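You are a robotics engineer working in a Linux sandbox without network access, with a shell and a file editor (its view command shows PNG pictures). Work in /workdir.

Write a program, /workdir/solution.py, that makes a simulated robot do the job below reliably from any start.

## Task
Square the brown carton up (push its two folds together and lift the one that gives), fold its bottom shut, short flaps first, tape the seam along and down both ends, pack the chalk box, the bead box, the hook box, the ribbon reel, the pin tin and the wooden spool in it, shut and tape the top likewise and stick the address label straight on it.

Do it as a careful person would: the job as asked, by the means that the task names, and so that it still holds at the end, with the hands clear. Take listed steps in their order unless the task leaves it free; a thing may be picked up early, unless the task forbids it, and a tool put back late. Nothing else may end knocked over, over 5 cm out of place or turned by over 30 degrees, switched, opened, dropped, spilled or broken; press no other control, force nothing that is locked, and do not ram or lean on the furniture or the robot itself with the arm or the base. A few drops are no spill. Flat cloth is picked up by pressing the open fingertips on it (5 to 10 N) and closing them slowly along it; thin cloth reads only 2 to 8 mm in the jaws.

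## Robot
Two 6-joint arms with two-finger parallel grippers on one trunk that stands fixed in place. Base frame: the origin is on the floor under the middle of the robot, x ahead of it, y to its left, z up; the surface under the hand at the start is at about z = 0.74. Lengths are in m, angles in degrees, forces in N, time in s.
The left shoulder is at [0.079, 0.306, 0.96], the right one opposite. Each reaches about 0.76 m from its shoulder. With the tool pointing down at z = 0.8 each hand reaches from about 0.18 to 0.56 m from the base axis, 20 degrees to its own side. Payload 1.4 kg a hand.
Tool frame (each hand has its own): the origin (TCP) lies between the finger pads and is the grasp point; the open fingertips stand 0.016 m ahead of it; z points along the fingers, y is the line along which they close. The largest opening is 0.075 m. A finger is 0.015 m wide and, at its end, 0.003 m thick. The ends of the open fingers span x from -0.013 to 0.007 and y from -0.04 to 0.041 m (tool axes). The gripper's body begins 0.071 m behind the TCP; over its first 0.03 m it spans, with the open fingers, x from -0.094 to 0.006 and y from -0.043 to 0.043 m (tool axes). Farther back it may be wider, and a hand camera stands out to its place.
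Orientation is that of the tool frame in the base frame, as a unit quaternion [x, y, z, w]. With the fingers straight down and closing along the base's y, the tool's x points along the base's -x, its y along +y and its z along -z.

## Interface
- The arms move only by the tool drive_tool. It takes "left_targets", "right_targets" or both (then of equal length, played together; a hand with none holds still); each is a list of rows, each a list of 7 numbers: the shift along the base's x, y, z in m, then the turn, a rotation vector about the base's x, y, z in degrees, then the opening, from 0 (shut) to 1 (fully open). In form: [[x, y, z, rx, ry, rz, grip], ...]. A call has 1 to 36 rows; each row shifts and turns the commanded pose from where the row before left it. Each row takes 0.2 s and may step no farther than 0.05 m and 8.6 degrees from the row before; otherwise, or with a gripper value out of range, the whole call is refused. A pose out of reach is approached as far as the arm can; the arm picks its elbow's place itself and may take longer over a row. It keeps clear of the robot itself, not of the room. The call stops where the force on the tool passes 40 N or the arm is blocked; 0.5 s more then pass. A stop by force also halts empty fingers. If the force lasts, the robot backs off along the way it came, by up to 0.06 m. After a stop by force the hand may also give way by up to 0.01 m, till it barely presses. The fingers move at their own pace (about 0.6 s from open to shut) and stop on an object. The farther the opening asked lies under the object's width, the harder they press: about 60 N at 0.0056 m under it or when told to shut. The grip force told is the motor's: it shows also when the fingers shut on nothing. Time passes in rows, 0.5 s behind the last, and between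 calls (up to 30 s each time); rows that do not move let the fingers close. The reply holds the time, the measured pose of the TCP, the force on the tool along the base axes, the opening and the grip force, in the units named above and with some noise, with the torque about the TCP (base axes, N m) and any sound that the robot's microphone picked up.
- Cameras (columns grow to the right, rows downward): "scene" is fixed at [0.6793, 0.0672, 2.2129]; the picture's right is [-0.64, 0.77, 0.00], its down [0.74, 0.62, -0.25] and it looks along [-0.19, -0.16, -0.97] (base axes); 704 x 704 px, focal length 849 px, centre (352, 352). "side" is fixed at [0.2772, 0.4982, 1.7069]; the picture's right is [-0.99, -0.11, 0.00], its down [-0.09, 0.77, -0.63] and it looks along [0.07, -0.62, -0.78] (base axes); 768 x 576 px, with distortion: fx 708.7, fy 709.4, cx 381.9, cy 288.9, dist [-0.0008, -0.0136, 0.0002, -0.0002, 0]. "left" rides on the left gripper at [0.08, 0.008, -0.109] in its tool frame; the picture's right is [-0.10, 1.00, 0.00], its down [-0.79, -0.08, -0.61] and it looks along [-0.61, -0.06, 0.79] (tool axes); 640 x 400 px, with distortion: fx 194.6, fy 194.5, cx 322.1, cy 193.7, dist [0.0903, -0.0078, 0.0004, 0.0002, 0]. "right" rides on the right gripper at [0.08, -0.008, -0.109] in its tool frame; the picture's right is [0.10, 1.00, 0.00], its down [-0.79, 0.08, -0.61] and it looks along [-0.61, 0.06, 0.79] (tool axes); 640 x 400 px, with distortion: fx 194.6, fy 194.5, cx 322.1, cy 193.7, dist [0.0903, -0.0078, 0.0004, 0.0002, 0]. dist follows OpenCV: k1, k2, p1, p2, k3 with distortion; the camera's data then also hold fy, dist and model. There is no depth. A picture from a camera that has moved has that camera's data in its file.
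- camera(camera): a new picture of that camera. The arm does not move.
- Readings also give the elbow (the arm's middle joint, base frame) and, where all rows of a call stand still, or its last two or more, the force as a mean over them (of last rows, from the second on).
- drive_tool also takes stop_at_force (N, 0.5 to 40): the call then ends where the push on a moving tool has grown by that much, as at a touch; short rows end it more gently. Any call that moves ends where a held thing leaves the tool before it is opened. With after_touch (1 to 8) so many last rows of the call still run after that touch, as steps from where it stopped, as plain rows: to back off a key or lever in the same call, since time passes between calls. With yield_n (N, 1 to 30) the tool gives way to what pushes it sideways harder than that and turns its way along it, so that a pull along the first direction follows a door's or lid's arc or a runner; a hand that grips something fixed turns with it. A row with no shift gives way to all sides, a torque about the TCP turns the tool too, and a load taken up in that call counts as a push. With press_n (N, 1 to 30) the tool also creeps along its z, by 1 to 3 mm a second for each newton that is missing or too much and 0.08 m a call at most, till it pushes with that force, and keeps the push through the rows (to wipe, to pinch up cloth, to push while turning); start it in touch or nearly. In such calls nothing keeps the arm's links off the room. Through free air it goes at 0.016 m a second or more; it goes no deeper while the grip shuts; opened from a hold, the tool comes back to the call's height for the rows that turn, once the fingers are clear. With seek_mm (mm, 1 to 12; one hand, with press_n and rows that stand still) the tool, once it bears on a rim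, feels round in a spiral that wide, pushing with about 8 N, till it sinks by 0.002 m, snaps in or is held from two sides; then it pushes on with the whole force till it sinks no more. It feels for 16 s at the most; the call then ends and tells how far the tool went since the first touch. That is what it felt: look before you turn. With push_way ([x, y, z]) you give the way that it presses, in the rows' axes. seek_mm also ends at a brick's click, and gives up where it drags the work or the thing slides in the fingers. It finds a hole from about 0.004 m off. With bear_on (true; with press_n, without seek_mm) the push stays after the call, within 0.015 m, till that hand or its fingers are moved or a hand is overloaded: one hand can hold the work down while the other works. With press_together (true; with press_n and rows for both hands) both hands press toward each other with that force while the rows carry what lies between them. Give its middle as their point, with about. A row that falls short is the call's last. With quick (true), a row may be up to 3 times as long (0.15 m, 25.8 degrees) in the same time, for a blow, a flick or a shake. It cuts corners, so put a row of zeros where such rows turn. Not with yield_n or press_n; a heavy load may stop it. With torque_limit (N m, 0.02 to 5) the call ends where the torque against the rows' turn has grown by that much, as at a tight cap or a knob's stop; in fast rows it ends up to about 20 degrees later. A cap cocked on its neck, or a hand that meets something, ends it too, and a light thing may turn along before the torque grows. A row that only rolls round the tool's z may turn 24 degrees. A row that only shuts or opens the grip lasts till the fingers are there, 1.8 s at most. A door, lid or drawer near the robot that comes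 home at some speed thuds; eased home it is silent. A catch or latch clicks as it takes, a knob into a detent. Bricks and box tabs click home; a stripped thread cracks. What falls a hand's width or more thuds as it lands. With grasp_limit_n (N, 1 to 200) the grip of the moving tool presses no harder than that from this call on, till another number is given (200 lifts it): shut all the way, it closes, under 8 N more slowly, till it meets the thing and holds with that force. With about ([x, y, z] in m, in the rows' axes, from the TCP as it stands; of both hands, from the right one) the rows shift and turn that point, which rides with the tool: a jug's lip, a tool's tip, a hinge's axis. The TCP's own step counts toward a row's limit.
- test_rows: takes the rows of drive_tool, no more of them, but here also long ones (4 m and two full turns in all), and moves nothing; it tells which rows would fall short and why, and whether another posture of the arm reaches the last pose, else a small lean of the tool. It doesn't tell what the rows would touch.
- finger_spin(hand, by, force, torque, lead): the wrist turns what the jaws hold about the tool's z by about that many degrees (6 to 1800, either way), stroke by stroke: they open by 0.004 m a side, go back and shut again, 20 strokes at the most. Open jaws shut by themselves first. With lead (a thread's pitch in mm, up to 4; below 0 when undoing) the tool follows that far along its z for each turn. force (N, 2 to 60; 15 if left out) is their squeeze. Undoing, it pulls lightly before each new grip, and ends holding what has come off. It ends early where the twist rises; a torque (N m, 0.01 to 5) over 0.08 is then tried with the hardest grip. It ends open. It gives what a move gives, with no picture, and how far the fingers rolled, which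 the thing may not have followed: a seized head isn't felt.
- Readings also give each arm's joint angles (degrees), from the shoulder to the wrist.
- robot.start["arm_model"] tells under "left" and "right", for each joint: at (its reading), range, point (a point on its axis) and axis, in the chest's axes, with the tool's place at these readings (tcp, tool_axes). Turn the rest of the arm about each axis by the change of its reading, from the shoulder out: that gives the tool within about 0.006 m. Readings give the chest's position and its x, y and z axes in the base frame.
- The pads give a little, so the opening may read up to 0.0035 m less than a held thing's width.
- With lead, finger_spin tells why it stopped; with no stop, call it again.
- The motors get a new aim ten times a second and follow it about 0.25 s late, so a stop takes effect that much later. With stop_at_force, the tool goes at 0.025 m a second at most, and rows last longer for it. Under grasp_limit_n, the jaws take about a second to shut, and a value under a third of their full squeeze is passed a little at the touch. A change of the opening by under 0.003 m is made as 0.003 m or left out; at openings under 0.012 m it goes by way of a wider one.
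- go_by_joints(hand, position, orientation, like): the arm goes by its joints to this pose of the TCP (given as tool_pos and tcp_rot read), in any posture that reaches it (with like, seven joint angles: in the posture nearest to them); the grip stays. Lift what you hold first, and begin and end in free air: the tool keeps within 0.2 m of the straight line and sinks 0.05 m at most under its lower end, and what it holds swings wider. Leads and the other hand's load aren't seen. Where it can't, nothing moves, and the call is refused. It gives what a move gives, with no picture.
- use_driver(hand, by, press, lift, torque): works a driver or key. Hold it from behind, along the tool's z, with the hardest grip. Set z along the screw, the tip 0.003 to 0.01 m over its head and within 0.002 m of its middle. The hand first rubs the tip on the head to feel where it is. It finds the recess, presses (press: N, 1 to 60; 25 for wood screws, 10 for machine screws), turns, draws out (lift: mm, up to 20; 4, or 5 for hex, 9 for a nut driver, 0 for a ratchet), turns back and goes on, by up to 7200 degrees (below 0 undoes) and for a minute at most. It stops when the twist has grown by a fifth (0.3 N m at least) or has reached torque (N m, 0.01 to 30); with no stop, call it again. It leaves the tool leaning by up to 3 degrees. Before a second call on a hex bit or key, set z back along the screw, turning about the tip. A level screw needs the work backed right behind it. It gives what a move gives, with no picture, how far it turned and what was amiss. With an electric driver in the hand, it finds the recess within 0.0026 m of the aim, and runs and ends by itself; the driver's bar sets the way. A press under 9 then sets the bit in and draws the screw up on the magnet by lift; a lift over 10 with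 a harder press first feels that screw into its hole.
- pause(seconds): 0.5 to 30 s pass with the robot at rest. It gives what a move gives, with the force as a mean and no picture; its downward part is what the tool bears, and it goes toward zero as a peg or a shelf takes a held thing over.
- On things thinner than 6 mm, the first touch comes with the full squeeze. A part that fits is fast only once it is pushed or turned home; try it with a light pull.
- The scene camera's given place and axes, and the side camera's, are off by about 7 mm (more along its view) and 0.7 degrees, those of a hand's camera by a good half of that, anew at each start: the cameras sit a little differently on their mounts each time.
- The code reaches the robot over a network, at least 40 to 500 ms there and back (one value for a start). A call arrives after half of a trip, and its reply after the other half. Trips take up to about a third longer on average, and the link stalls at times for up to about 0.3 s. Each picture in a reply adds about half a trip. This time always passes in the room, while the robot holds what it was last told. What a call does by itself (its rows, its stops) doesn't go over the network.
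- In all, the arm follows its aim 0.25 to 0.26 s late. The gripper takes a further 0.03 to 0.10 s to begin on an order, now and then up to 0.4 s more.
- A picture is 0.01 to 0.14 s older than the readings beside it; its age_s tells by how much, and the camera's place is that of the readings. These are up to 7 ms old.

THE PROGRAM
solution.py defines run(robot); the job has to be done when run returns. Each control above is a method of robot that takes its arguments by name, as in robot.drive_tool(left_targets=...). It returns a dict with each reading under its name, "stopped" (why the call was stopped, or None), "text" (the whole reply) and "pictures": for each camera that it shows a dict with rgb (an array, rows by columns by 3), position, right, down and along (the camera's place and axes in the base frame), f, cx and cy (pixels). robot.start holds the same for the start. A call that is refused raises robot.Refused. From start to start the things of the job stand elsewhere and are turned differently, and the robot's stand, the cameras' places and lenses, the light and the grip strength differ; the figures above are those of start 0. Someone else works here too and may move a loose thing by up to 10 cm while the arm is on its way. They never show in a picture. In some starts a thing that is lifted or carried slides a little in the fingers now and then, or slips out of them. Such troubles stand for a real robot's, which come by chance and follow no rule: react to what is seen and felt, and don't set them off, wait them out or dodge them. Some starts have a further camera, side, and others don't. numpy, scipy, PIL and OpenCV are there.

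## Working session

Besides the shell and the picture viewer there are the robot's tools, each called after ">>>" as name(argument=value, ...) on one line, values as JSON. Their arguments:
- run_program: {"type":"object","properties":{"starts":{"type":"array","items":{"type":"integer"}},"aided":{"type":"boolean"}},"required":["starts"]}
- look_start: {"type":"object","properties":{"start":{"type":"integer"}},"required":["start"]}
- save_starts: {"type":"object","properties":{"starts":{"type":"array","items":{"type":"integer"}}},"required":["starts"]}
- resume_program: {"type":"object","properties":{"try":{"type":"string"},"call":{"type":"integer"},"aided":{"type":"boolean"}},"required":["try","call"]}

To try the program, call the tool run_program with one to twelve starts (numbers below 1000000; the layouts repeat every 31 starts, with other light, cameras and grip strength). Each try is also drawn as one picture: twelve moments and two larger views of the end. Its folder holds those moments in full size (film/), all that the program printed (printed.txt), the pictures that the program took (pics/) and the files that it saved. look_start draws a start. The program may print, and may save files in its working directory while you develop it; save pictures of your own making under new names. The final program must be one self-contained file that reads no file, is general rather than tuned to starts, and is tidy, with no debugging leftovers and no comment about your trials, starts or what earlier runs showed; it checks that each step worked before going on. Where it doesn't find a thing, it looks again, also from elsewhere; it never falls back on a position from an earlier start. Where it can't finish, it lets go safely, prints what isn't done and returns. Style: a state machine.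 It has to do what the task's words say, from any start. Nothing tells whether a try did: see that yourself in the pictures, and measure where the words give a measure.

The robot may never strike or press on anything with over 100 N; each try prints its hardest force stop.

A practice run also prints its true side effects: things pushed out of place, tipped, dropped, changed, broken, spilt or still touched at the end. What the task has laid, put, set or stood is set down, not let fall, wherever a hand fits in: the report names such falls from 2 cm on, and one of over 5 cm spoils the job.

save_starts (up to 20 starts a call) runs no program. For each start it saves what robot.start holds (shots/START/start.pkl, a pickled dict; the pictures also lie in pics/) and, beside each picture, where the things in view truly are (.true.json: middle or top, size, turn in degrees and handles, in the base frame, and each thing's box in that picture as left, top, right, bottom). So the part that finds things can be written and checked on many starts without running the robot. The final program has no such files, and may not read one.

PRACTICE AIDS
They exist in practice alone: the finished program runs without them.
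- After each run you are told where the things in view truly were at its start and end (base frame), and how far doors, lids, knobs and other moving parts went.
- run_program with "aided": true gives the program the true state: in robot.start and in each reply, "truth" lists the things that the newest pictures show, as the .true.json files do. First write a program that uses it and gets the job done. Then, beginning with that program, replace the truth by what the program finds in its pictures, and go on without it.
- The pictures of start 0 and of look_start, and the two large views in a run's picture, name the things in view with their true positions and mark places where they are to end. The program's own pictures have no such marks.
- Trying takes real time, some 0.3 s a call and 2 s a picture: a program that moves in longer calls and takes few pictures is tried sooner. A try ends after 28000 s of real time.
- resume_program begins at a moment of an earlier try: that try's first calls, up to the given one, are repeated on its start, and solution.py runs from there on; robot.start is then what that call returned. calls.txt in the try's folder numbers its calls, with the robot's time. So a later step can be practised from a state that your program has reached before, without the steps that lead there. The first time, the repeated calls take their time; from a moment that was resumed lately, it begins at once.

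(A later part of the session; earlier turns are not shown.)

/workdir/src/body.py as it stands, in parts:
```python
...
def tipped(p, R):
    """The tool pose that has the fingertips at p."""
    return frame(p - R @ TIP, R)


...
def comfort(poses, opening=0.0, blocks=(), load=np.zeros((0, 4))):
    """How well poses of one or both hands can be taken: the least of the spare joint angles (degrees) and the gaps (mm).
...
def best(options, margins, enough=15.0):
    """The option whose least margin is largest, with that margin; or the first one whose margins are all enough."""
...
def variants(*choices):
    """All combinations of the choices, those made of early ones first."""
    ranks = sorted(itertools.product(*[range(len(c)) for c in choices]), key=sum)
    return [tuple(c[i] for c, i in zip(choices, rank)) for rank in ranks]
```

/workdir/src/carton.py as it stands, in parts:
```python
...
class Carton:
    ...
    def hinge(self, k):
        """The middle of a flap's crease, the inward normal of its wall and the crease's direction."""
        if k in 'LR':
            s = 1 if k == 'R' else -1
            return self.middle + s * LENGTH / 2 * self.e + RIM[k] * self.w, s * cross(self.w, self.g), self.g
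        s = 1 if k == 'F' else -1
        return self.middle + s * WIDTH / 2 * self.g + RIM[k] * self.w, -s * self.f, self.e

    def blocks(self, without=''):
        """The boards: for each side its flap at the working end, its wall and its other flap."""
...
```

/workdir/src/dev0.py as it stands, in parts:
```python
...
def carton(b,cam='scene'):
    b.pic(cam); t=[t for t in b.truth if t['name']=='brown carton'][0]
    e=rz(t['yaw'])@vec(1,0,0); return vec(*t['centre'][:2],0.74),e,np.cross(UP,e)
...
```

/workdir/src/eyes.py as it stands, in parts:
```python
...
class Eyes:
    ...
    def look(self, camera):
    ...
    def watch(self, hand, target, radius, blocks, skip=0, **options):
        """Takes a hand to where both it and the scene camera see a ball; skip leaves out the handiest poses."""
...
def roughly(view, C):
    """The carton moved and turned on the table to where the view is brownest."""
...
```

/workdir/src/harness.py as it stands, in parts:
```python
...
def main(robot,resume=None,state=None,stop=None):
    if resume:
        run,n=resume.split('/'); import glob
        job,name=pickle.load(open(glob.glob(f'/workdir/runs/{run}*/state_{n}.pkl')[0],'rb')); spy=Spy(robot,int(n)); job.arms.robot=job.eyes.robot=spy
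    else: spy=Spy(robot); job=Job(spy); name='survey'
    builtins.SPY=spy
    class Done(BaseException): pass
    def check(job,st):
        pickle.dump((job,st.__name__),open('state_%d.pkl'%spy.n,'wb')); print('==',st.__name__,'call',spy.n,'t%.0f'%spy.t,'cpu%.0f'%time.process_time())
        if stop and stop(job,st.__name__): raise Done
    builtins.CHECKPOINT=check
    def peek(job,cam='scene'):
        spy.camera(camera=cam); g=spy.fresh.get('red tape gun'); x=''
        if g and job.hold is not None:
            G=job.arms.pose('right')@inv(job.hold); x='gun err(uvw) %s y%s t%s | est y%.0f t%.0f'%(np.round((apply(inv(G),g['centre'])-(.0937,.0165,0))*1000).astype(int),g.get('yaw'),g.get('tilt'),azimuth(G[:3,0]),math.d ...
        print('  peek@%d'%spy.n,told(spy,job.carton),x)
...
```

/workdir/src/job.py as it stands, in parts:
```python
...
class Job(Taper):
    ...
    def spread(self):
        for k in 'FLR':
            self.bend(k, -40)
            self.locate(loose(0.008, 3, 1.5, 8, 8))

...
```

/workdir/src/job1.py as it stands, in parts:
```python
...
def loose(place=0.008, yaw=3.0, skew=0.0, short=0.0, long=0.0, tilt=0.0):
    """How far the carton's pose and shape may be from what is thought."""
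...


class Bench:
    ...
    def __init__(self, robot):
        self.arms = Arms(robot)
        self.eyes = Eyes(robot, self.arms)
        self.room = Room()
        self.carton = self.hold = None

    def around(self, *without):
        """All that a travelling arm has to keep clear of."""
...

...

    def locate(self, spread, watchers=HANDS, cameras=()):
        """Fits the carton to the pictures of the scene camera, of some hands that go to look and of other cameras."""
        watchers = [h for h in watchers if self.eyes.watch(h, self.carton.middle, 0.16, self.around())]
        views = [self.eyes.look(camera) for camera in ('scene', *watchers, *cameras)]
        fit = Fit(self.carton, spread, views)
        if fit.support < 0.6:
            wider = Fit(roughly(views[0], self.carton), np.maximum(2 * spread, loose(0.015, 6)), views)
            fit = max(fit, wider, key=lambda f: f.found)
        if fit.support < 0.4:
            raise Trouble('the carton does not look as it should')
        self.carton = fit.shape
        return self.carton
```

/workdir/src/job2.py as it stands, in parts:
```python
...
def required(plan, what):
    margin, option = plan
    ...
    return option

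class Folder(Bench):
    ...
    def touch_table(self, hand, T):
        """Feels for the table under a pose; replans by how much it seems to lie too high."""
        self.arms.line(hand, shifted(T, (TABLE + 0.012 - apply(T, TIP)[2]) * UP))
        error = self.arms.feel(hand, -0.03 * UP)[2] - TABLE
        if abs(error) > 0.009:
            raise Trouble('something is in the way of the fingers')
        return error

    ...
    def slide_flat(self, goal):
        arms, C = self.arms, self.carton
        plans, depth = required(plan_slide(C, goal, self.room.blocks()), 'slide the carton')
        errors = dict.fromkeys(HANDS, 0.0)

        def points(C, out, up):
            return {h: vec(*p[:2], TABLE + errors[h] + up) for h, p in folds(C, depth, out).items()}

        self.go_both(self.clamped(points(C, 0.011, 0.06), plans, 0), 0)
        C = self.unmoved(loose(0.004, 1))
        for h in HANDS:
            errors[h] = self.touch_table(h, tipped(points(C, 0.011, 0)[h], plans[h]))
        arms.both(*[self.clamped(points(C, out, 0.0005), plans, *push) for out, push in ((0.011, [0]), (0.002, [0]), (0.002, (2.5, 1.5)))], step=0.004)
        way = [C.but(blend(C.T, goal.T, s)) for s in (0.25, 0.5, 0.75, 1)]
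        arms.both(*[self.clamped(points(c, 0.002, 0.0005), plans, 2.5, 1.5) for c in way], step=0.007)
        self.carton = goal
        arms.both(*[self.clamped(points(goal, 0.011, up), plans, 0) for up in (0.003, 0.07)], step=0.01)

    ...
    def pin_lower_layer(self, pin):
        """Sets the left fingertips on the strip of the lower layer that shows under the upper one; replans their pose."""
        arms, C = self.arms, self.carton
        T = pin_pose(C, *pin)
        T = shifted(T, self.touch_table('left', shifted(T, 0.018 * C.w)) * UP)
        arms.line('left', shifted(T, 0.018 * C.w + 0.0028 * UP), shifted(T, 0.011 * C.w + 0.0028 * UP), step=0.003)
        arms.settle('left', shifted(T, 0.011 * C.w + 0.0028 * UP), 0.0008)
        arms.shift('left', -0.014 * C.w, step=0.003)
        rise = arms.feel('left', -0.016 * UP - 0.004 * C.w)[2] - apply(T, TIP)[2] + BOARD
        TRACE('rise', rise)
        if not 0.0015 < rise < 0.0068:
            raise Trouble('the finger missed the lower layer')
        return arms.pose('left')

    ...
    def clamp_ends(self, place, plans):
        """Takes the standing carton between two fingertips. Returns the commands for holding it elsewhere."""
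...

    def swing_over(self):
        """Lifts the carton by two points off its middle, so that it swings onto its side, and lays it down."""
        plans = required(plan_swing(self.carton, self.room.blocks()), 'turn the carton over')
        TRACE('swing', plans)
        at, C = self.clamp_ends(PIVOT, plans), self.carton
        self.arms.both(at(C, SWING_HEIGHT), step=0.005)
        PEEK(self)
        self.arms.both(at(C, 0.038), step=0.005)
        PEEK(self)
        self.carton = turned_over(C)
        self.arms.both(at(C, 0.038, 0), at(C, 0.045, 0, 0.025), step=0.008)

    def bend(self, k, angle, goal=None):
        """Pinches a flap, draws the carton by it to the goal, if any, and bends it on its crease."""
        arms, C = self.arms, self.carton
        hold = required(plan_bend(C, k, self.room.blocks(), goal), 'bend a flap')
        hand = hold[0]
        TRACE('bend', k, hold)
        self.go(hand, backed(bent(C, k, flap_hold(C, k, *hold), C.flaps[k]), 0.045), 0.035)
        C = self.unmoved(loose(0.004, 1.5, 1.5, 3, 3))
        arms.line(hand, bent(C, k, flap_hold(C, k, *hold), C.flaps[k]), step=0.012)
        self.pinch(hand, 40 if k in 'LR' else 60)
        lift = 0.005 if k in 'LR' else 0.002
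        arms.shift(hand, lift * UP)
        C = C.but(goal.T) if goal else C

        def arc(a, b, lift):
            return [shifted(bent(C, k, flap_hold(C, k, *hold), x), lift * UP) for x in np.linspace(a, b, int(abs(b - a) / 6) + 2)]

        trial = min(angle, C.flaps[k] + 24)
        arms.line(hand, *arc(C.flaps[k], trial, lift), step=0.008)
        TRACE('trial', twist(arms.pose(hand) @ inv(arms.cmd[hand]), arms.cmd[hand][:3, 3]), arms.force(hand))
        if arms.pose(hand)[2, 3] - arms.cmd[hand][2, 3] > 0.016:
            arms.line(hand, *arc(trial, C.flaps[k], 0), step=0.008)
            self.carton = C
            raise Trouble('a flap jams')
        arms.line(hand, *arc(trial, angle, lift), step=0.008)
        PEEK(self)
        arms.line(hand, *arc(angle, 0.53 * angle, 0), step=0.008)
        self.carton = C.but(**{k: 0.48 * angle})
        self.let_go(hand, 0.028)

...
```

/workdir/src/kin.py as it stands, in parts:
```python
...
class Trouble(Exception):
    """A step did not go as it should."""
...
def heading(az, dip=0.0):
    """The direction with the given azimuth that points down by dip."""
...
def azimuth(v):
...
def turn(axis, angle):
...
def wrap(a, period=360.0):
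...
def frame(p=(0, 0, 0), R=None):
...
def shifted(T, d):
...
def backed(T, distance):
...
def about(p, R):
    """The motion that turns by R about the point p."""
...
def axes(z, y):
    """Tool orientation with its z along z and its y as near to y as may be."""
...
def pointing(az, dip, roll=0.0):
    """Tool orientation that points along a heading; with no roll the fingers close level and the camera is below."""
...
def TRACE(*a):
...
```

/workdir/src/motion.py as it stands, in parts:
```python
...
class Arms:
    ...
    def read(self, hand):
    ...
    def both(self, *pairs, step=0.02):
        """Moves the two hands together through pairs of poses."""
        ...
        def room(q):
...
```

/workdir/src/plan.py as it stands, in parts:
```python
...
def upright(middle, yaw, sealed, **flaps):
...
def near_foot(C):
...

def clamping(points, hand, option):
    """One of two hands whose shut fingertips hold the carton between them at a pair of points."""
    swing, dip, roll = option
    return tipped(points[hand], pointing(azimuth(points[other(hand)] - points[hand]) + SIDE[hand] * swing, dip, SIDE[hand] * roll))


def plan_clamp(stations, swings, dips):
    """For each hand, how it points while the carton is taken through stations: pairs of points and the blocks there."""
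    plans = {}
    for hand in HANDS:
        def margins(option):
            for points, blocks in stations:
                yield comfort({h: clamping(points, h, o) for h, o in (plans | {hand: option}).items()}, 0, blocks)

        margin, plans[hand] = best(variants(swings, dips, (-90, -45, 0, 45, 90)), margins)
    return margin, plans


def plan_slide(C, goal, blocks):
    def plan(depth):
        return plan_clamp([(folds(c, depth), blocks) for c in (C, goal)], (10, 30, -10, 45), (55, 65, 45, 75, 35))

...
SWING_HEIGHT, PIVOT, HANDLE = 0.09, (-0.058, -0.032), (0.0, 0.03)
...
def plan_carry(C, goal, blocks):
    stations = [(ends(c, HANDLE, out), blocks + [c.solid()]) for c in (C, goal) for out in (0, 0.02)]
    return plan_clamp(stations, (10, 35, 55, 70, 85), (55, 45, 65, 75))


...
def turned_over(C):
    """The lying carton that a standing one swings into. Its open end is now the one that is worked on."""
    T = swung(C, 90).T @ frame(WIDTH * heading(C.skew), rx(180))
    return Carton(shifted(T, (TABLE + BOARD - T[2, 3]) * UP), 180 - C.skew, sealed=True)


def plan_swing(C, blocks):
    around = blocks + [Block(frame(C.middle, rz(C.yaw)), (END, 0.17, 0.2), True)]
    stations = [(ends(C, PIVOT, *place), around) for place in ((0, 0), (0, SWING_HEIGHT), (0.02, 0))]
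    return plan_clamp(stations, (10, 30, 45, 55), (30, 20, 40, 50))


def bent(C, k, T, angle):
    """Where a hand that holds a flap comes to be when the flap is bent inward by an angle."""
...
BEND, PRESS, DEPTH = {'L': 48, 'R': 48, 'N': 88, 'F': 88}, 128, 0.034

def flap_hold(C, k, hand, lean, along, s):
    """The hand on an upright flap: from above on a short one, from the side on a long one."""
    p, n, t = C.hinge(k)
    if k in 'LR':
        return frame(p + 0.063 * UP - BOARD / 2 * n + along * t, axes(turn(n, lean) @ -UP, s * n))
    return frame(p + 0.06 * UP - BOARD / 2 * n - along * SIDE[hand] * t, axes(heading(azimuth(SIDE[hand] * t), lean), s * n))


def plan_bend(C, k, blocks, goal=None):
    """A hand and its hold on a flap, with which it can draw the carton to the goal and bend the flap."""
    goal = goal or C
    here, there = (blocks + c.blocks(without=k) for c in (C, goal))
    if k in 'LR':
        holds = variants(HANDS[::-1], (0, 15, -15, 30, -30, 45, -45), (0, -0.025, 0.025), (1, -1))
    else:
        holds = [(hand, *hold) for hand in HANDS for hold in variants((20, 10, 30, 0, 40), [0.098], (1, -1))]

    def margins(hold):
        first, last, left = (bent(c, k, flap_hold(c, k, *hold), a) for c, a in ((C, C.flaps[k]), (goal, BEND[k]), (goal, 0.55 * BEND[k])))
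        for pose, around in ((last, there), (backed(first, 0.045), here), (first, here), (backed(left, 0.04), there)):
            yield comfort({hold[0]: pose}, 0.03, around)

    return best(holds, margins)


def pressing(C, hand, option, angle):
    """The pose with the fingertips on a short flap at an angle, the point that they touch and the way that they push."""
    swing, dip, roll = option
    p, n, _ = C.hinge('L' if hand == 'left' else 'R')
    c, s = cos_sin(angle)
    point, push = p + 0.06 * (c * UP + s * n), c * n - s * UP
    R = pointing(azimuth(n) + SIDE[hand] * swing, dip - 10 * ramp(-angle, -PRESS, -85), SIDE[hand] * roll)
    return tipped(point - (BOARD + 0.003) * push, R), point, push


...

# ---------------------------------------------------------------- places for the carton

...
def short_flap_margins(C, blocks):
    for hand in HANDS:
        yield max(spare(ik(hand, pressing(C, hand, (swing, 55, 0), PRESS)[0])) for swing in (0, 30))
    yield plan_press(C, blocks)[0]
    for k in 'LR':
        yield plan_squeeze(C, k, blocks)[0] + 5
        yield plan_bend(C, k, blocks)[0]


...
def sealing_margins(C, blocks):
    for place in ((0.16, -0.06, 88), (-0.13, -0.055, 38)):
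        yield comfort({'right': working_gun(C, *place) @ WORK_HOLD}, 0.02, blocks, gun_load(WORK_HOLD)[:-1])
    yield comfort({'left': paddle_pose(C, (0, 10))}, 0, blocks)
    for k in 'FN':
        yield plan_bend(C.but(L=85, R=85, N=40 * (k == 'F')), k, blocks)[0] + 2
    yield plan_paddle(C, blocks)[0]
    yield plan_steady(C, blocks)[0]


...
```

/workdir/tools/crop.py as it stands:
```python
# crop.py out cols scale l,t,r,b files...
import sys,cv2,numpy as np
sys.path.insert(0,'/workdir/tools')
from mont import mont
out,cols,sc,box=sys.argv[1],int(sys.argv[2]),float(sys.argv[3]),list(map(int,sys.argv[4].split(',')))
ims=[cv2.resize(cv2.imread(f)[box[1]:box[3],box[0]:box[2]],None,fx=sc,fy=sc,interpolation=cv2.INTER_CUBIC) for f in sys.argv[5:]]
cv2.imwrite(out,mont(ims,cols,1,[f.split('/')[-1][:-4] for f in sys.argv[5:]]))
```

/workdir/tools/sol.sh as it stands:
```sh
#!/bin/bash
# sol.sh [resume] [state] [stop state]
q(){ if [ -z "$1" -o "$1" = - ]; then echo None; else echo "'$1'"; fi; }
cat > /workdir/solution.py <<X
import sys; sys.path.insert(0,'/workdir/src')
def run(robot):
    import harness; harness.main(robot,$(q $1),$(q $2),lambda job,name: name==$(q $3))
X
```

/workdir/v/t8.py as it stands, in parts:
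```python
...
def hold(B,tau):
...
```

```bash
cd /workdir; python - <<'E'
import re
p='src/plan.py'; s=open(p).read()
s=s.replace('''def plan_clamp(stations, swings, dips):''','''def plan_clamp(stations, options, enough=15.0):''')
s=s.replace('''best(variants(swings, dips, (-90, -45, 0, 45, 90)), margins)''','''best(options, margins, enough)''')
s=s.replace('''for c in (C, goal)], (10, 30, -10, 45), (55, 65, 45, 75, 35))''','''for c in (C, goal)], variants((10, 30, -10, 45), (55, 65, 45, 75, 35), ROLLS))''')
s=s.replace('''return plan_clamp(stations, (10, 35, 55, 70, 85), (55, 45, 65, 75))''','''return plan_clamp(stations, variants((10, 35, 55, 70, 85), (55, 45, 65, 75), ROLLS))''')
s=s.replace('''def plan_swing(C, blocks):''','''def plan_swing(C, blocks, tried=()):''')
s=s.replace('''    return plan_clamp(stations, (10, 30, 45, 55), (30, 20, 40, 50))''','''    return plan_clamp(stations, [option for option in BITING if option not in tried], 8)''')
s=s.replace('''def clamping(points, hand, option):''','''ROLLS = (-90, -45, 0, 45, 90)
BITING = [(45, 30, -30), (45, 30, 0), (0, 10, -90), (15, 10, -90), (30, 25, 0), (55, 30, -15), (45, 40, -15), (30, 50, -15),
          (0, 50, 0), (0, 50, -45), (0, 50, -90)]


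def clamping(points, hand, option):''')
open(p,'w').write(s)
p='src/job2.py'; s=open(p).read()
s=s.replace("self.touch_table(h, tipped(points(C, 0.011, 0)[h], plans[h]))","self.touch_table(h, clamping(points(C, 0.011, 0), h, plans[h]))")
s=s.replace("replans by how","returns by how").replace("replans their","returns their")
a=s.index('    def swing_over'); b=s.index('    def bend(')
s=s[:a]+'''    def swing_over(self):
        """Lifts the carton by two points off its middle, so that it swings onto its side, and lays it down."""
        plans = required(plan_swing(self.carton, self.room.blocks(), self.slippery), 'turn the carton over')
        TRACE('swing', plans)
        at, C = self.clamp_ends(PIVOT, plans), self.carton
        self.arms.both(at(C, 0.028), step=0.005)
        leaning = C.but(about(near_foot(C) + (WIDTH + 2 * BOARD) * C.f, turn(C.e, -12)) @ C.T)
        if self.locate(loose(0.004, 1.5, tilt=2), (), HANDS, [C, leaning]).f[2] > -0.08:
            self.slippery += plans.values()
            self.arms.both(at(C, 0.028, 0, 0.02), step=0.008)
            raise Trouble('the fingertips slide on the carton')
        self.arms.both(at(C, SWING_HEIGHT), at(C, 0.038), step=0.005)
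        PEEK(self)
        self.carton = turned_over(C)
        self.arms.both(at(C, 0.038, 0), at(C, 0.045, 0, 0.025), step=0.008)

'''+s[b:]
open(p,'w').write(s)
p='src/job1.py'; s=open(p).read()
a=s.index('    def locate')
s=s[:a]+'''    def locate(self, spread, watchers=HANDS, cameras=(), guesses=()):
        """Fits the carton to the pictures of the scene camera, of some hands that go to look and of other cameras."""
        watchers = [h for h in watchers if self.eyes.watch(h, self.carton.middle, 0.16, self.around())]
        views, guesses = [self.eyes.look(camera) for camera in ('scene', *watchers, *cameras)], guesses or [self.carton]
        fits = [Fit(C, spread, views) for C in guesses]
        if max(fit.support for fit in fits) < 0.6:
            fits += [Fit(roughly(views[0], C), np.maximum(2 * spread, loose(0.015, 6)), views) for C in guesses]
        fit = max(fits, key=lambda f: f.found * f.support)
        if fit.support < 0.4:
            raise Trouble('the carton does not look as it should')
        self.carton = fit.shape
        return self.carton
'''
s=s.replace("        self.carton = self.hold = None\n","        self.carton = self.hold = None\n        self.slippery = []\n")
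open(p,'w').write(s)
p='src/harness.py'; s=open(p).read()
s=s.replace("    builtins.SPY=spy\n","    builtins.SPY=spy\n    for k,v in dict(slippery=[],packed={},tries={}).items(): job.__dict__.setdefault(k,v)\n")
open(p,'w').write(s)
E
tools/sol.sh 082_start16/283
```

```text
(no output)
```

>>> resume_program(try="082_start16", call=283, aided=true)

```text
start 16: the program ran to its end; ended at 599 s after 37 calls; force stops 0; side effects: none; picture: runs/088_start16/film.png
truly, at the start (base frame, m): brown carton middle [0.431, -0.122, 0.742], turned -86.0 degrees; chalk box middle [0.266, 0.022, 0.752], turned -166.0 degrees; brown carton inside top [0.387, -0.125, 0.818], turned -86.0 degrees; bead box middle [0.279, 0.111, 0.757], turned 15.0 degrees; hook box middle [0.496, 0.079, 0.75], turned 34.0 degrees; ribbon reel middle [0.31, 0.235, 0.754], turned 18.0 degrees; pin tin middle [0.382, 0.17, 0.753], turned -86.0 degrees; wooden spool middle [0.418, 0.228, 0.76], turned -174.0 degrees; address label middle [0.594, 0.14, 0.815], turned -86.0 degrees; brown carton left bottom flap middle [0.344, -0.093, 0.748], turned to 0.0 degrees (shut 90.0, open 0.0); brown carton front bottom flap middle [0.343, -0.128, 0.742], turned to 0.0 degrees (shut 90.0, open 0.0); spool rod middle [0.377, 0.305, 0.794], turned -86.0 degrees; brown carton left wall middle [0.429, -0.087, 0.748], turned to 2.0 degrees (shut 90.0, open 0.0); brown carton back bottom flap middle [0.353, -0.278, 0.751], turned to 0.0 degrees (shut 90.0, open 0.0); cone holder middle [0.284, 0.294, 0.757], turned -86.0 degrees; spool rod middle [0.418, 0.308, 0.794], turned -86.0 degrees
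truly, at the end (base frame, m): brown carton middle [0.491, -0.149, 0.792], turned -78.0 degrees; chalk box middle [0.266, 0.022, 0.752], turned -166.0 degrees; brown carton inside top [0.416, -0.165, 0.748], turned -78.0 degrees; bead box middle [0.279, 0.111, 0.757], turned 15.0 degrees; hook box middle [0.496, 0.079, 0.75], turned 34.0 degrees; ribbon reel middle [0.31, 0.235, 0.754], turned 18.0 degrees; pin tin middle [0.382, 0.17, 0.753], turned -86.0 degrees; wooden spool middle [0.418, 0.228, 0.76], turned -174.0 degrees; address label middle [0.594, 0.14, 0.815], turned -86.0 degrees; brown carton left top flap middle [0.394, -0.059, 0.877], turned to 0.0 degrees (shut 90.0, open 0.0); brown carton back top flap middle [0.343, -0.187, 0.881], turned to 1.0 degrees (shut 90.0, open 0.0); brown carton right top flap middle [0.44, -0.278, 0.877], turned to -0.0 degrees (shut 90.0, open 0.0); brown carton left wall middle [0.394, -0.059, 0.792], turned to 87.4 degrees (shut 90.0, open 0.0); brown carton back wall middle [0.342, -0.187, 0.792], turned to 92.6 degrees (shut 90.0, open 0.0); brown carton front top flap middle [0.491, -0.15, 0.881], turned to 1.1 degrees (shut 90.0, open 0.0); brown carton left bottom flap middle [0.403, -0.096, 0.746], turned to 89.9 degrees (shut 90.0, open 0.0)
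truly, parts that move: brown carton left bottom flap turns from 90 (shut) to 0 (open) degrees: 0 at the start, 0 to 90 on the way, 89.9 at the end; brown carton front bottom flap turns from 90 (shut) to 0 (open) degrees: 0 at the start, 0 to 90.3 on the way, 90.2 at the end; brown carton left wall turns from 90 (shut) to 0 (open) degrees: 2 at the start, 2 to 87.4 on the way, 87.4 at the end; brown carton back bottom flap turns from 90 (shut) to 0 (open) degrees: 0 at the start, 0 to 90.3 on the way, 90.3 at the end; brown carton right bottom flap turns from 90 (shut) to 0 (open) degrees: 90 at the start, 90 to 90 on the way, 90 at the end; brown carton right wall turns from 90 (shut) to 0 (open) degrees: 87.4 at the start, 87.4 to 87.4 on the way, 87.4 at the end; brown carton left top flap turns from 90 (shut) to 0 (open) degrees: 0 at the start, 0 to 0 on the way, 0 at the end; brown carton front top flap turns from 90 (shut) to 0 (open) degrees: 0.8 at the start, 0.1 to 4.3 on the way, 1.1 at the end
== lay_on_side call 283 t0 cpu0
    swing {'left': (45, 30, -30), 'right': (45, 30, -30)}
  fit@288 slr (0.504 -0.201 -76) sk87 L90 R90 N89 F88 sup0.65 n622 | [1 2 0] y-76.0 t90 sk87 lB90 rB90
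  fit@293 slr (0.508 -0.200 -75) sk87 L90 R90 N89 F88 sup0.61 n544 | [ 0  1 -1] y-75.0 t101 sk87 lB90 rB90
  fit@293 slr (0.512 -0.199 -75) sk87 L90 R90 N89 F88 sup0.61 n548 | [3 2 2] y-75.0 t101 sk87 lB90 rB90
  peek@295 [-36  -8  -7] y-76.0 t160 sk87 fB90 lB90 
  fit@301 slr (0.501 -0.200 -76) sk93  sup0.16 n92 | [96 27  0] y-75.0 t180 sk87 fB90 lB90
  fit@301 slr (0.405 -0.226 -75) sk92  sup0.80 n433 | [0 0 0] y-75.0 t180 sk87 fB90 lB90
== stand call 301 t566 cpu4
    goal [ 0.42   -0.17    0.7945] -78.0
    raise (44, 90, 0.02)
  fit@305 slr (0.405 -0.226 -75) sk92 F1 sup0.70 n502 | [ 1 -1  0] y-75.0 t180 sk87 bT1 fB90 lB90
  fit@317 slr (0.418 -0.167 -78) sk93 L1 N3 F1 sup0.88 n541 | [1 1 2] y-78.0 t90 sk87 bT1 fT1 lB90
== spread call 317 t596 cpu5
    self.bend(k, -40)
    ~~~~~~~~~^^^^^^^^
  File "/workdir/src/job2.py", line 173, in bend
    hold = required(plan_bend(C, k, self.room.blocks(), goal), 'bend a flap')
  File "/workdir/src/job2.py", line 12, in required
    raise Trouble('there is no room to ' + what)
kin.Trouble: there is no room to bend a flap

END call 320 t596 cpu5 mem217 [0.491, -0.149, 0.792] y-78.0 t90 sk87 bT1 fT1 lB90
```

View /workdir/runs/088_start16/film.png

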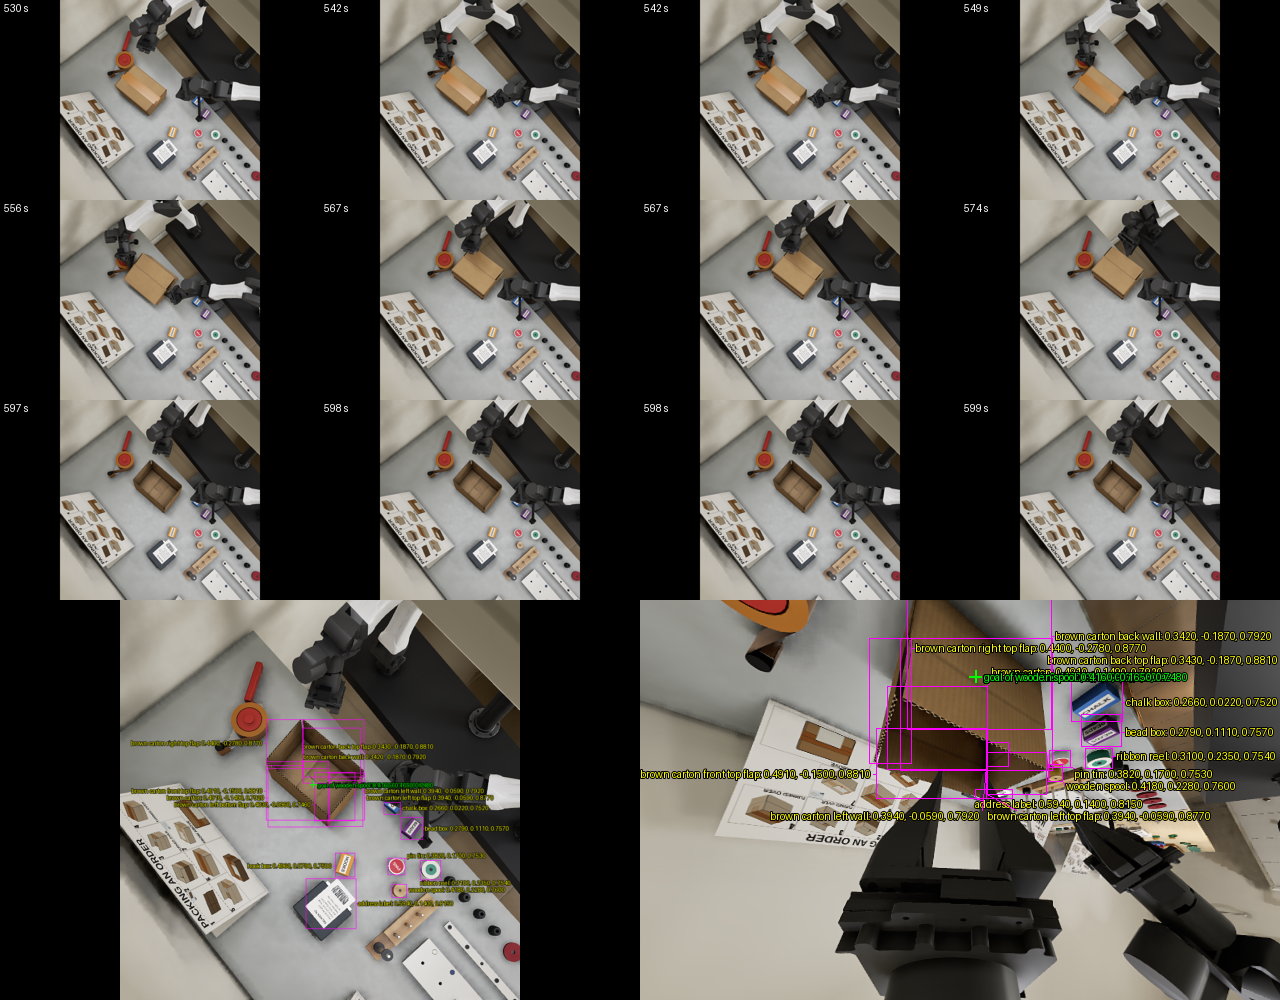

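```bash
cd /workdir; cat runs/088_start16/log.txt | cut -c1-220; ls runs/088_start16/pics | grep png | tr '\n' ' '; cat tools/lc.sh
```

```text
284 t536 go_both:42<clamp_ends:140 L19 [0.389, -0.0851, 0.8586] F[0.2, -0.3, 1.1] w0.0000 
285 t542 go_both:42<clamp_ends:140 R27 [0.4665, -0.3625, 0.844] F[0.1, 0.0, 0.5] w0.0000 
289 t546 clamp_ends:142<swing_over:158 L11 [0.3952, -0.1066, 0.8621] F[-1.2, 6.2, 0.6] w0.0000 R11 [0.461, -0.3375, 0.8427] F[1.0, -3.8, -0.2] w0.0000 
290 t548 swing_over:159<lay_on_side:108 L6 [0.3958, -0.1067, 0.8872] F[-1.8, 5.9, -1.4] w0.0000 R6 [0.4628, -0.3372, 0.8694] F[3.1, -5.7, -0.8] w0.0000 
294 t556 swing_over:165<lay_on_side:108 L24 [0.3968, -0.1066, 0.9025] F[-2.3, 7.1, 2.3] w0.0000 R24 [0.4644, -0.337, 0.8832] F[1.4, -6.7, 4.0] w0.0000 
296 t559 swing_over:168<lay_on_side:108 L8 [0.3911, -0.0782, 0.901] F[2.0, -2.2, -0.3] w0.0000 R8 [0.468, -0.3649, 0.8874] F[-0.9, 1.3, -0.4] w0.0000 
297 t563 locate:138<lay_on_side:109 L14 [0.3696, -0.0408, 0.9965] F[1.8, -1.0, 0.2] w0.0000 
298 t566 locate:138<lay_on_side:109 R14 [0.358, -0.2849, 1.0428] F[-0.1, 0.0, -0.3] w0.0000 
302 t574 go:37<raise_up:112 R21 [0.264, -0.2634, 0.9328] F[0.5, -0.2, 0.2] w0.0360 
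306 t578 raise_up:115<stand:49 R11 [0.3341, -0.2445, 0.9438] F[-1.8, -0.8, 0.1] w0.0360 
307 t580 raise_up:116<stand:49 R6 [0.386, -0.2292, 0.9717] F[-1.9, 0.3, -1.0] w0.0221 
308 t582 pinch:98<raise_up:117 R1 [0.3904, -0.2281, 0.9777] F[0.4, 0.4, 2.7] w0.0026 
309 t586 raise_up:118<stand:49 R16 [0.4727, -0.1519, 0.93] F[-2.3, -0.7, -0.7] w0.0029 
310 t588 raise_up:131<stand:49 R5 [0.4893, -0.1497, 0.9142] F[-3.6, -1.2, -0.4] w0.0029 
311 t589 let_go:103<raise_up:132 R1 [0.4913, -0.149, 0.9153] F[-3.2, 0.3, 0.6] w0.0298 
312 t591 let_go:104<raise_up:132 R3 [0.4883, -0.1489, 0.9574] F[-1.0, -0.5, -0.8] w0.0298 
313 t592 locate:138<stand:50 L3 [0.3214, 0.0064, 0.9716] F[0.3, -1.3, 0.4] w0.0000 
314 t596 locate:138<stand:50 R17 [0.3175, -0.2563, 1.0183] F[0.0, 0.3, -0.8] w0.0298 
332_right.png 335_scene.png 336_left.png 337_right.png 340_scene.png 341_left.png 342_right.png 344_scene.png 348_scene.png 349_left.png 350_right.png 352_scene.png 353_left.png 354_right.png 364_scene.png 365_left.png 366_right.png 367_scene.png 368_left.png 369_right.png #!/bin/bash
# cropped montage of the last run's pictures: lc.sh cols scale box [grep pattern] [tail n]
cd /workdir; o=${O:-v/a.png}; rm -f $o; d=${D:-$(ls -d runs/* | sort -V | tail -1)}; echo $d
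python3 tools/crop.py $o $1 $2 $3 $(ls $d/pics/*.png | sort -V | grep -v /000_ | grep -E "${4:-.}" | tail -${5:-100})
```

```bash
cd /workdir; python - <<'E'
p='src/plan.py'; s=open(p).read()
a=s.index('def flap_hold'); b=s.index('def pressing')
s=s[:a]+'''def flap_hold(C, k, hand, lean, along, s):
    """The hand on an upright flap: from above near its middle, from the side near its end."""
    p, n, t = C.hinge(k)
    if along < 0.09:
        return frame(p + 0.063 * UP - BOARD / 2 * n + along * t, axes(turn(n, lean) @ -UP, s * n))
    return frame(p + 0.06 * UP - BOARD / 2 * n - along * SIDE[hand] * t, axes(heading(azimuth(SIDE[hand] * t), lean), s * n))


def plan_bend(C, k, angle, blocks, goal=None):
    """A hand and its hold on a flap, with which it can draw the carton to the goal and bend the flap."""
    goal = goal or C
    here, there = (blocks + c.blocks(without=k) for c in (C, goal))
    if k in 'LR' or angle < 0:
        holds = variants(HANDS[::-1], (0, 15, -15, 30, -30, 45, -45), (0, -0.025, 0.025), (1, -1))
    else:
        holds = [(hand, *hold) for hand in HANDS for hold in variants((20, 10, 30, 0, 40), [0.098], (1, -1))]

    def margins(hold):
        first, last, left = (bent(c, k, flap_hold(c, k, *hold), a) for c, a in ((C, C.flaps[k]), (goal, angle), (goal, 0.55 * angle)))
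        for pose, around in ((last, there), (backed(first, 0.045), here), (first, here), (backed(left, 0.04), there)):
            yield comfort({hold[0]: pose}, 0.03, around)

    return best(holds, margins)


'''+s[b:]
s=s.replace("plan_bend(C, k, blocks)[0]","plan_bend(C, k, BEND[k], blocks)[0]").replace("(k == 'F')), k, blocks)","(k == 'F')), k, BEND[k], blocks)")
s=s.replace("(TABLE + BOARD - T[2, 3]) * UP), 180","(TABLE + BOARD - T[2, 3]) * UP - 0.05 * C.f), 180")
open(p,'w').write(s)
p='src/job2.py'; s=open(p).read()
s=s.replace("plan_bend(C, k, self.room.blocks(), goal)","plan_bend(C, k, angle, self.room.blocks(), goal)")
s=s.replace('''        self.arms.both(at(C, SWING_HEIGHT), at(C, 0.038), step=0.005)
        PEEK(self)
        self.carton = turned_over(C)
        self.arms.both(at(C, 0.038, 0), at(C, 0.045, 0, 0.025), step=0.008)
''','''        nearer = C.but(shifted(C.T, -0.045 * C.f))
        self.carton = turned_over(C)
        self.arms.both(at(C, SWING_HEIGHT), at(C, 0.06), at(nearer, 0.043), step=0.005)
        PEEK(self)
        self.arms.both(at(nearer, 0.043, 0), at(nearer, 0.05, 0, 0.025), step=0.008)
''')
open(p,'w').write(s)
p='src/job.py'; s=open(p).read()
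s=s.replace("for k in 'FLR':","for k in 'NLRF':")
open(p,'w').write(s)
E
tools/sol.sh 088_start16/317
```

```text
(no output)
```

>>> resume_program(try="088_start16", call=317, aided=true)

```text
start 16: the program ran to its end; ended at 686 s after 59 calls; force stops 0; side effects: none; picture: runs/089_start16/film.png
truly, at the start (base frame, m): brown carton middle [0.431, -0.122, 0.742], turned -86.0 degrees; chalk box middle [0.266, 0.022, 0.752], turned -166.0 degrees; brown carton inside top [0.387, -0.125, 0.818], turned -86.0 degrees; bead box middle [0.279, 0.111, 0.757], turned 15.0 degrees; hook box middle [0.496, 0.079, 0.75], turned 34.0 degrees; ribbon reel middle [0.31, 0.235, 0.754], turned 18.0 degrees; pin tin middle [0.382, 0.17, 0.753], turned -86.0 degrees; wooden spool middle [0.418, 0.228, 0.76], turned -174.0 degrees; address label middle [0.594, 0.14, 0.815], turned -86.0 degrees; brown carton left bottom flap middle [0.344, -0.093, 0.748], turned to 0.0 degrees (shut 90.0, open 0.0); brown carton front bottom flap middle [0.343, -0.128, 0.742], turned to 0.0 degrees (shut 90.0, open 0.0); spool rod middle [0.377, 0.305, 0.794], turned -86.0 degrees; brown carton left wall middle [0.429, -0.087, 0.748], turned to 2.0 degrees (shut 90.0, open 0.0); brown carton back bottom flap middle [0.353, -0.278, 0.751], turned to 0.0 degrees (shut 90.0, open 0.0); cone holder middle [0.284, 0.294, 0.757], turned -86.0 degrees; spool rod middle [0.418, 0.308, 0.794], turned -86.0 degrees
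truly, at the end (base frame, m): brown carton middle [0.466, -0.129, 0.792], turned -69.0 degrees; chalk box middle [0.266, 0.022, 0.752], turned -166.0 degrees; brown carton inside top [0.394, -0.157, 0.748], turned -69.0 degrees; bead box middle [0.279, 0.111, 0.757], turned 15.0 degrees; hook box middle [0.496, 0.079, 0.75], turned 34.0 degrees; ribbon reel middle [0.31, 0.235, 0.754], turned 18.0 degrees; pin tin middle [0.382, 0.17, 0.753], turned -86.0 degrees; wooden spool middle [0.418, 0.228, 0.76], turned -174.0 degrees; address label middle [0.594, 0.14, 0.815], turned -86.0 degrees; brown carton left top flap middle [0.354, -0.055, 0.877], turned to -1.3 degrees (shut 90.0, open 0.0); brown carton back top flap middle [0.324, -0.192, 0.881], turned to -1.5 degrees (shut 90.0, open 0.0); brown carton left wall middle [0.354, -0.056, 0.792], turned to 87.4 degrees (shut 90.0, open 0.0); brown carton right top flap middle [0.437, -0.265, 0.877], turned to -1.3 degrees (shut 90.0, open 0.0); brown carton back wall middle [0.325, -0.191, 0.792], turned to 92.6 degrees (shut 90.0, open 0.0); brown carton front top flap middle [0.465, -0.129, 0.881], turned to 1.1 degrees (shut 90.0, open 0.0); brown carton left bottom flap middle [0.37, -0.091, 0.746], turned to 89.9 degrees (shut 90.0, open 0.0)
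truly, parts that move: brown carton left bottom flap turns from 90 (shut) to 0 (open) degrees: 0 at the start, 0 to 90 on the way, 89.9 at the end; brown carton front bottom flap turns from 90 (shut) to 0 (open) degrees: 0 at the start, 0 to 90.3 on the way, 90.2 at the end; brown carton left wall turns from 90 (shut) to 0 (open) degrees: 2 at the start, 2 to 87.4 on the way, 87.4 at the end; brown carton back bottom flap turns from 90 (shut) to 0 (open) degrees: 0 at the start, 0 to 90.3 on the way, 90.2 at the end; brown carton right bottom flap turns from 90 (shut) to 0 (open) degrees: 90 at the start, 89.9 to 90 on the way, 89.9 at the end; brown carton right wall turns from 90 (shut) to 0 (open) degrees: 87.4 at the start, 87.4 to 87.4 on the way, 87.4 at the end; brown carton left top flap turns from 90 (shut) to 0 (open) degrees: 0 at the start, -6.5 to 0.7 on the way, -1.3 at the end; brown carton front top flap turns from 90 (shut) to 0 (open) degrees: 0.8 at the start, 0.1 to 4.3 on the way, 1.1 at the end
== spread call 317 t0 cpu0
    bend N ('right', 15, -0.025, -1)
  fit@322 slr (0.417 -0.168 -78) sk93 L2 F1 sup0.86 n347 | [0 1 2] y-78.0 t90 sk87 bT1 fT1
    trial [-0.0037 -0.0034 -0.0035 -0.6006  1.2411 -0.0901] [ 1.6  1.1 -0.4]
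  peek@328 [  3   0 -95] y-78.0 t126 sk87 bB90 bT-2 fT1 
  fit@336 slr (0.400 -0.157 -67) sk93 L1 sup0.85 n562 | [0 1 2] y-67.0 t90 sk87 bT-2 fT1 lB90
    bend L ('right', 15, -0.025, -1)
  fit@341 slr (0.400 -0.158 -67) sk92  sup0.81 n438 | [0 0 2] y-67.0 t90 sk87 bT-2 fT1 lB90
    trial [-0.0014  0.0016 -0.0013  0.9555  0.7664 -0.4176] [-0.5 -2.5 -1.2]
  peek@347 [ -2   6 -65] y-68.0 t91 sk87 bB90 bT-2 fT1 lB90 lT-6 
  fit@355 slr (0.392 -0.143 -68) sk92 L-3 R1 F1 sup0.85 n544 | [1 1 2] y-68.0 t90 sk87 bT-2 fT1 lB90 lT-1
    bend R ('right', -30, 0, 1)
  fit@359 slr (0.391 -0.143 -68) sk93  sup0.91 n575 | [0 1 2] y-68.0 t90 sk87 bT-2 fT1 lT-1
    trial [ 0.0014 -0.0051 -0.0021 -1.7312 -0.5575 -0.0763] [-1.6  0.8 -0.6]
  peek@365 [  4  -3 -62] y-68.0 t89 sk87 bT-2 fT1 lB90 rB90 rT-6 
  fit@373 slr (0.395 -0.158 -68) sk93 L1 R-2 F1 sup0.87 n558 | [-1  2  2] y-69.0 t90 sk87 bT-2 fT1 lB90 lT-1 rT-1
    self.bend(k, -40)
    ~~~~~~~~~^^^^^^^^
  File "/workdir/src/job2.py", line 174, in bend
    hold = required(plan_bend(C, k, angle, self.room.blocks(), goal), 'bend a flap')
  File "/workdir/src/job2.py", line 12, in required
    raise Trouble('there is no room to ' + what)
kin.Trouble: there is no room to bend a flap

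END call 376 t683 cpu4 mem130 [0.466, -0.129, 0.792] y-69.0 t90 sk87 bT-2 fT1 lB90 lT-1 rT-1
```

```bash
cd /workdir
python - <<'E'
p='/workdir/src/plan.py'; s=open(p).read()
a=s.index('# ---------------------------------------------------------------- places for the carton')
s=s[:a]+'''# ---------------------------------------------------------------- poses for packing

FLOOR = TABLE + 0.008
SLOTS = {'chalk box': (0.05, 0.035, 0), 'bead box': (0.0, 0.034, 90), 'hook box': (-0.051, 0.035, 0),
         'ribbon reel': (-0.047, -0.02, 0), 'pin tin': (0.044, -0.02, 0), 'wooden spool': (0.0, -0.021, 0)}


def girth(name, yaw):
    """How wide an item is between jaws that are turned by a yaw from its own."""
    return ITEMS[name][int(abs(wrap(yaw, 180)) < 45)]


def on_item(name, place, yaw, lean, offset=0.0, floor=TABLE):
    """The hand on an item. It leans away from its camera's side, and its grip is off the middle the same way."""
    return frame(vec(*place[:2], floor + max(0.021, ITEMS[name][2] - 0.012)) + offset * heading(yaw), pointing(yaw, 90 + lean))


def in_slot(C, name, flip, lean, offset, tilt):
    """The hand that sets an item on its near edge in its place in the carton."""
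    along, across, yaw = SLOTS[name]
    place = vec(*C.middle[:2], FLOOR) + along * C.e + across * C.g
    return about(place - girth(name, yaw) / 2 * C.f, turn(C.e, tilt)) @ on_item(name, place, C.yaw + flip, lean, offset, FLOOR)


def plan_slot(C, name):
    along, across, yaw = SLOTS[name]
    walls, opening = C.blocks(), girth(name, yaw) + 0.008

    def margins(option):
        T = in_slot(C, name, *option)
        yield comfort({'right': T}, opening, walls) + 5
        yield comfort({'right': shifted(T, 0.19 * UP)}, opening, walls)

    return best(variants([0] if along < 0 else [180] if along > 0 else (0, 180), range(0, 34, 2),
                         (0, 0.005, 0.01) if STENCILS[name].period and not yaw else [0], range(0, 30, 3)), margins)


'''+s[a:]
open(p,'w').write(s)
E
cat > v/p5.py <<'E'
from rooms import *
from plan import *
for x,y,yaw in [(0.42,-0.17,-78),(0.42,-0.17,-70),(0.42,-0.17,-86),(0.38,-0.22,-78),(0.46,-0.22,-78),(0.5,-0.22,-78),(0.42,-0.12,-70)]:
    C=upright((x,y),yaw,True).but(skew=92.6); t=time.time()
    print(x,y,yaw,end=': ')
    for n in ITEMS:
        m,o=plan_slot(C,n); print('%s %.1f %s'%(n[:4],m-5,o),end=' | ')
    print('%.1fs'%(time.time()-t))
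E
cd v; python p5.py
```

```text
0.42 -0.17 -78: chal -0.1 (180, 22, 0, 24) | bead 4.6 (180, 4, 0, 21) | hook 4.3 (0, 24, 0.01, 24) | ribb -1.1 (0, 26, 0, 0) | pin  -2.0 (180, 22, 0, 0) | wood 3.6 (0, 6, 0, 0) | 0.4s
0.42 -0.17 -70: chal 4.4 (180, 22, 0.005, 21) | bead 4.6 (180, 4, 0, 21) | hook 2.2 (0, 26, 0, 24) | ribb -0.3 (0, 22, 0, 0) | pin  0.6 (180, 22, 0, 3) | wood 3.9 (180, 6, 0, 0) | 0.4s
0.42 -0.17 -86: chal -3.9 (180, 0, 0, 12) | bead 4.7 (0, 6, 0, 15) | hook 6.1 (0, 24, 0.01, 21) | ribb -0.4 (0, 22, 0, 0) | pin  -4.0 (180, 20, 0, 0) | wood 3.9 (0, 6, 0, 0) | 0.4s
0.38 -0.22 -78: chal 0.8 (180, 24, 0, 21) | bead 4.6 (180, 4, 0, 21) | hook 2.9 (0, 26, 0, 24) | ribb -0.3 (0, 24, 0, 0) | pin  0.7 (180, 22, 0, 0) | wood 3.9 (180, 6, 0, 0) | 0.4s
0.46 -0.22 -78: chal 5.2 (180, 24, 0, 24) | bead 4.6 (180, 4, 0, 21) | hook 2.2 (0, 26, 0, 24) | ribb -0.3 (0, 22, 0, 0) | pin  0.7 (180, 24, 0, 3) | wood 3.9 (180, 6, 0, 0) | 0.4s
0.5 -0.22 -78: chal 5.2 (180, 24, 0, 24) | bead 4.6 (180, 4, 0, 21) | hook 1.9 (0, 26, 0, 24) | ribb -0.3 (0, 22, 0, 0) | pin  0.7 (180, 24, 0, 3) | wood 1.9 (180, 6, 0, 3) | 0.4s
0.42 -0.12 -70: chal -0.1 (180, 22, 0, 24) | bead 4.6 (180, 4, 0, 21) | hook 3.5 (0, 24, 0.01, 24) | ribb -1.0 (0, 26, 0, 0) | pin  -0.3 (180, 22, 0, 0) | wood 3.6 (0, 6, 0, 0) | 0.4s
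```

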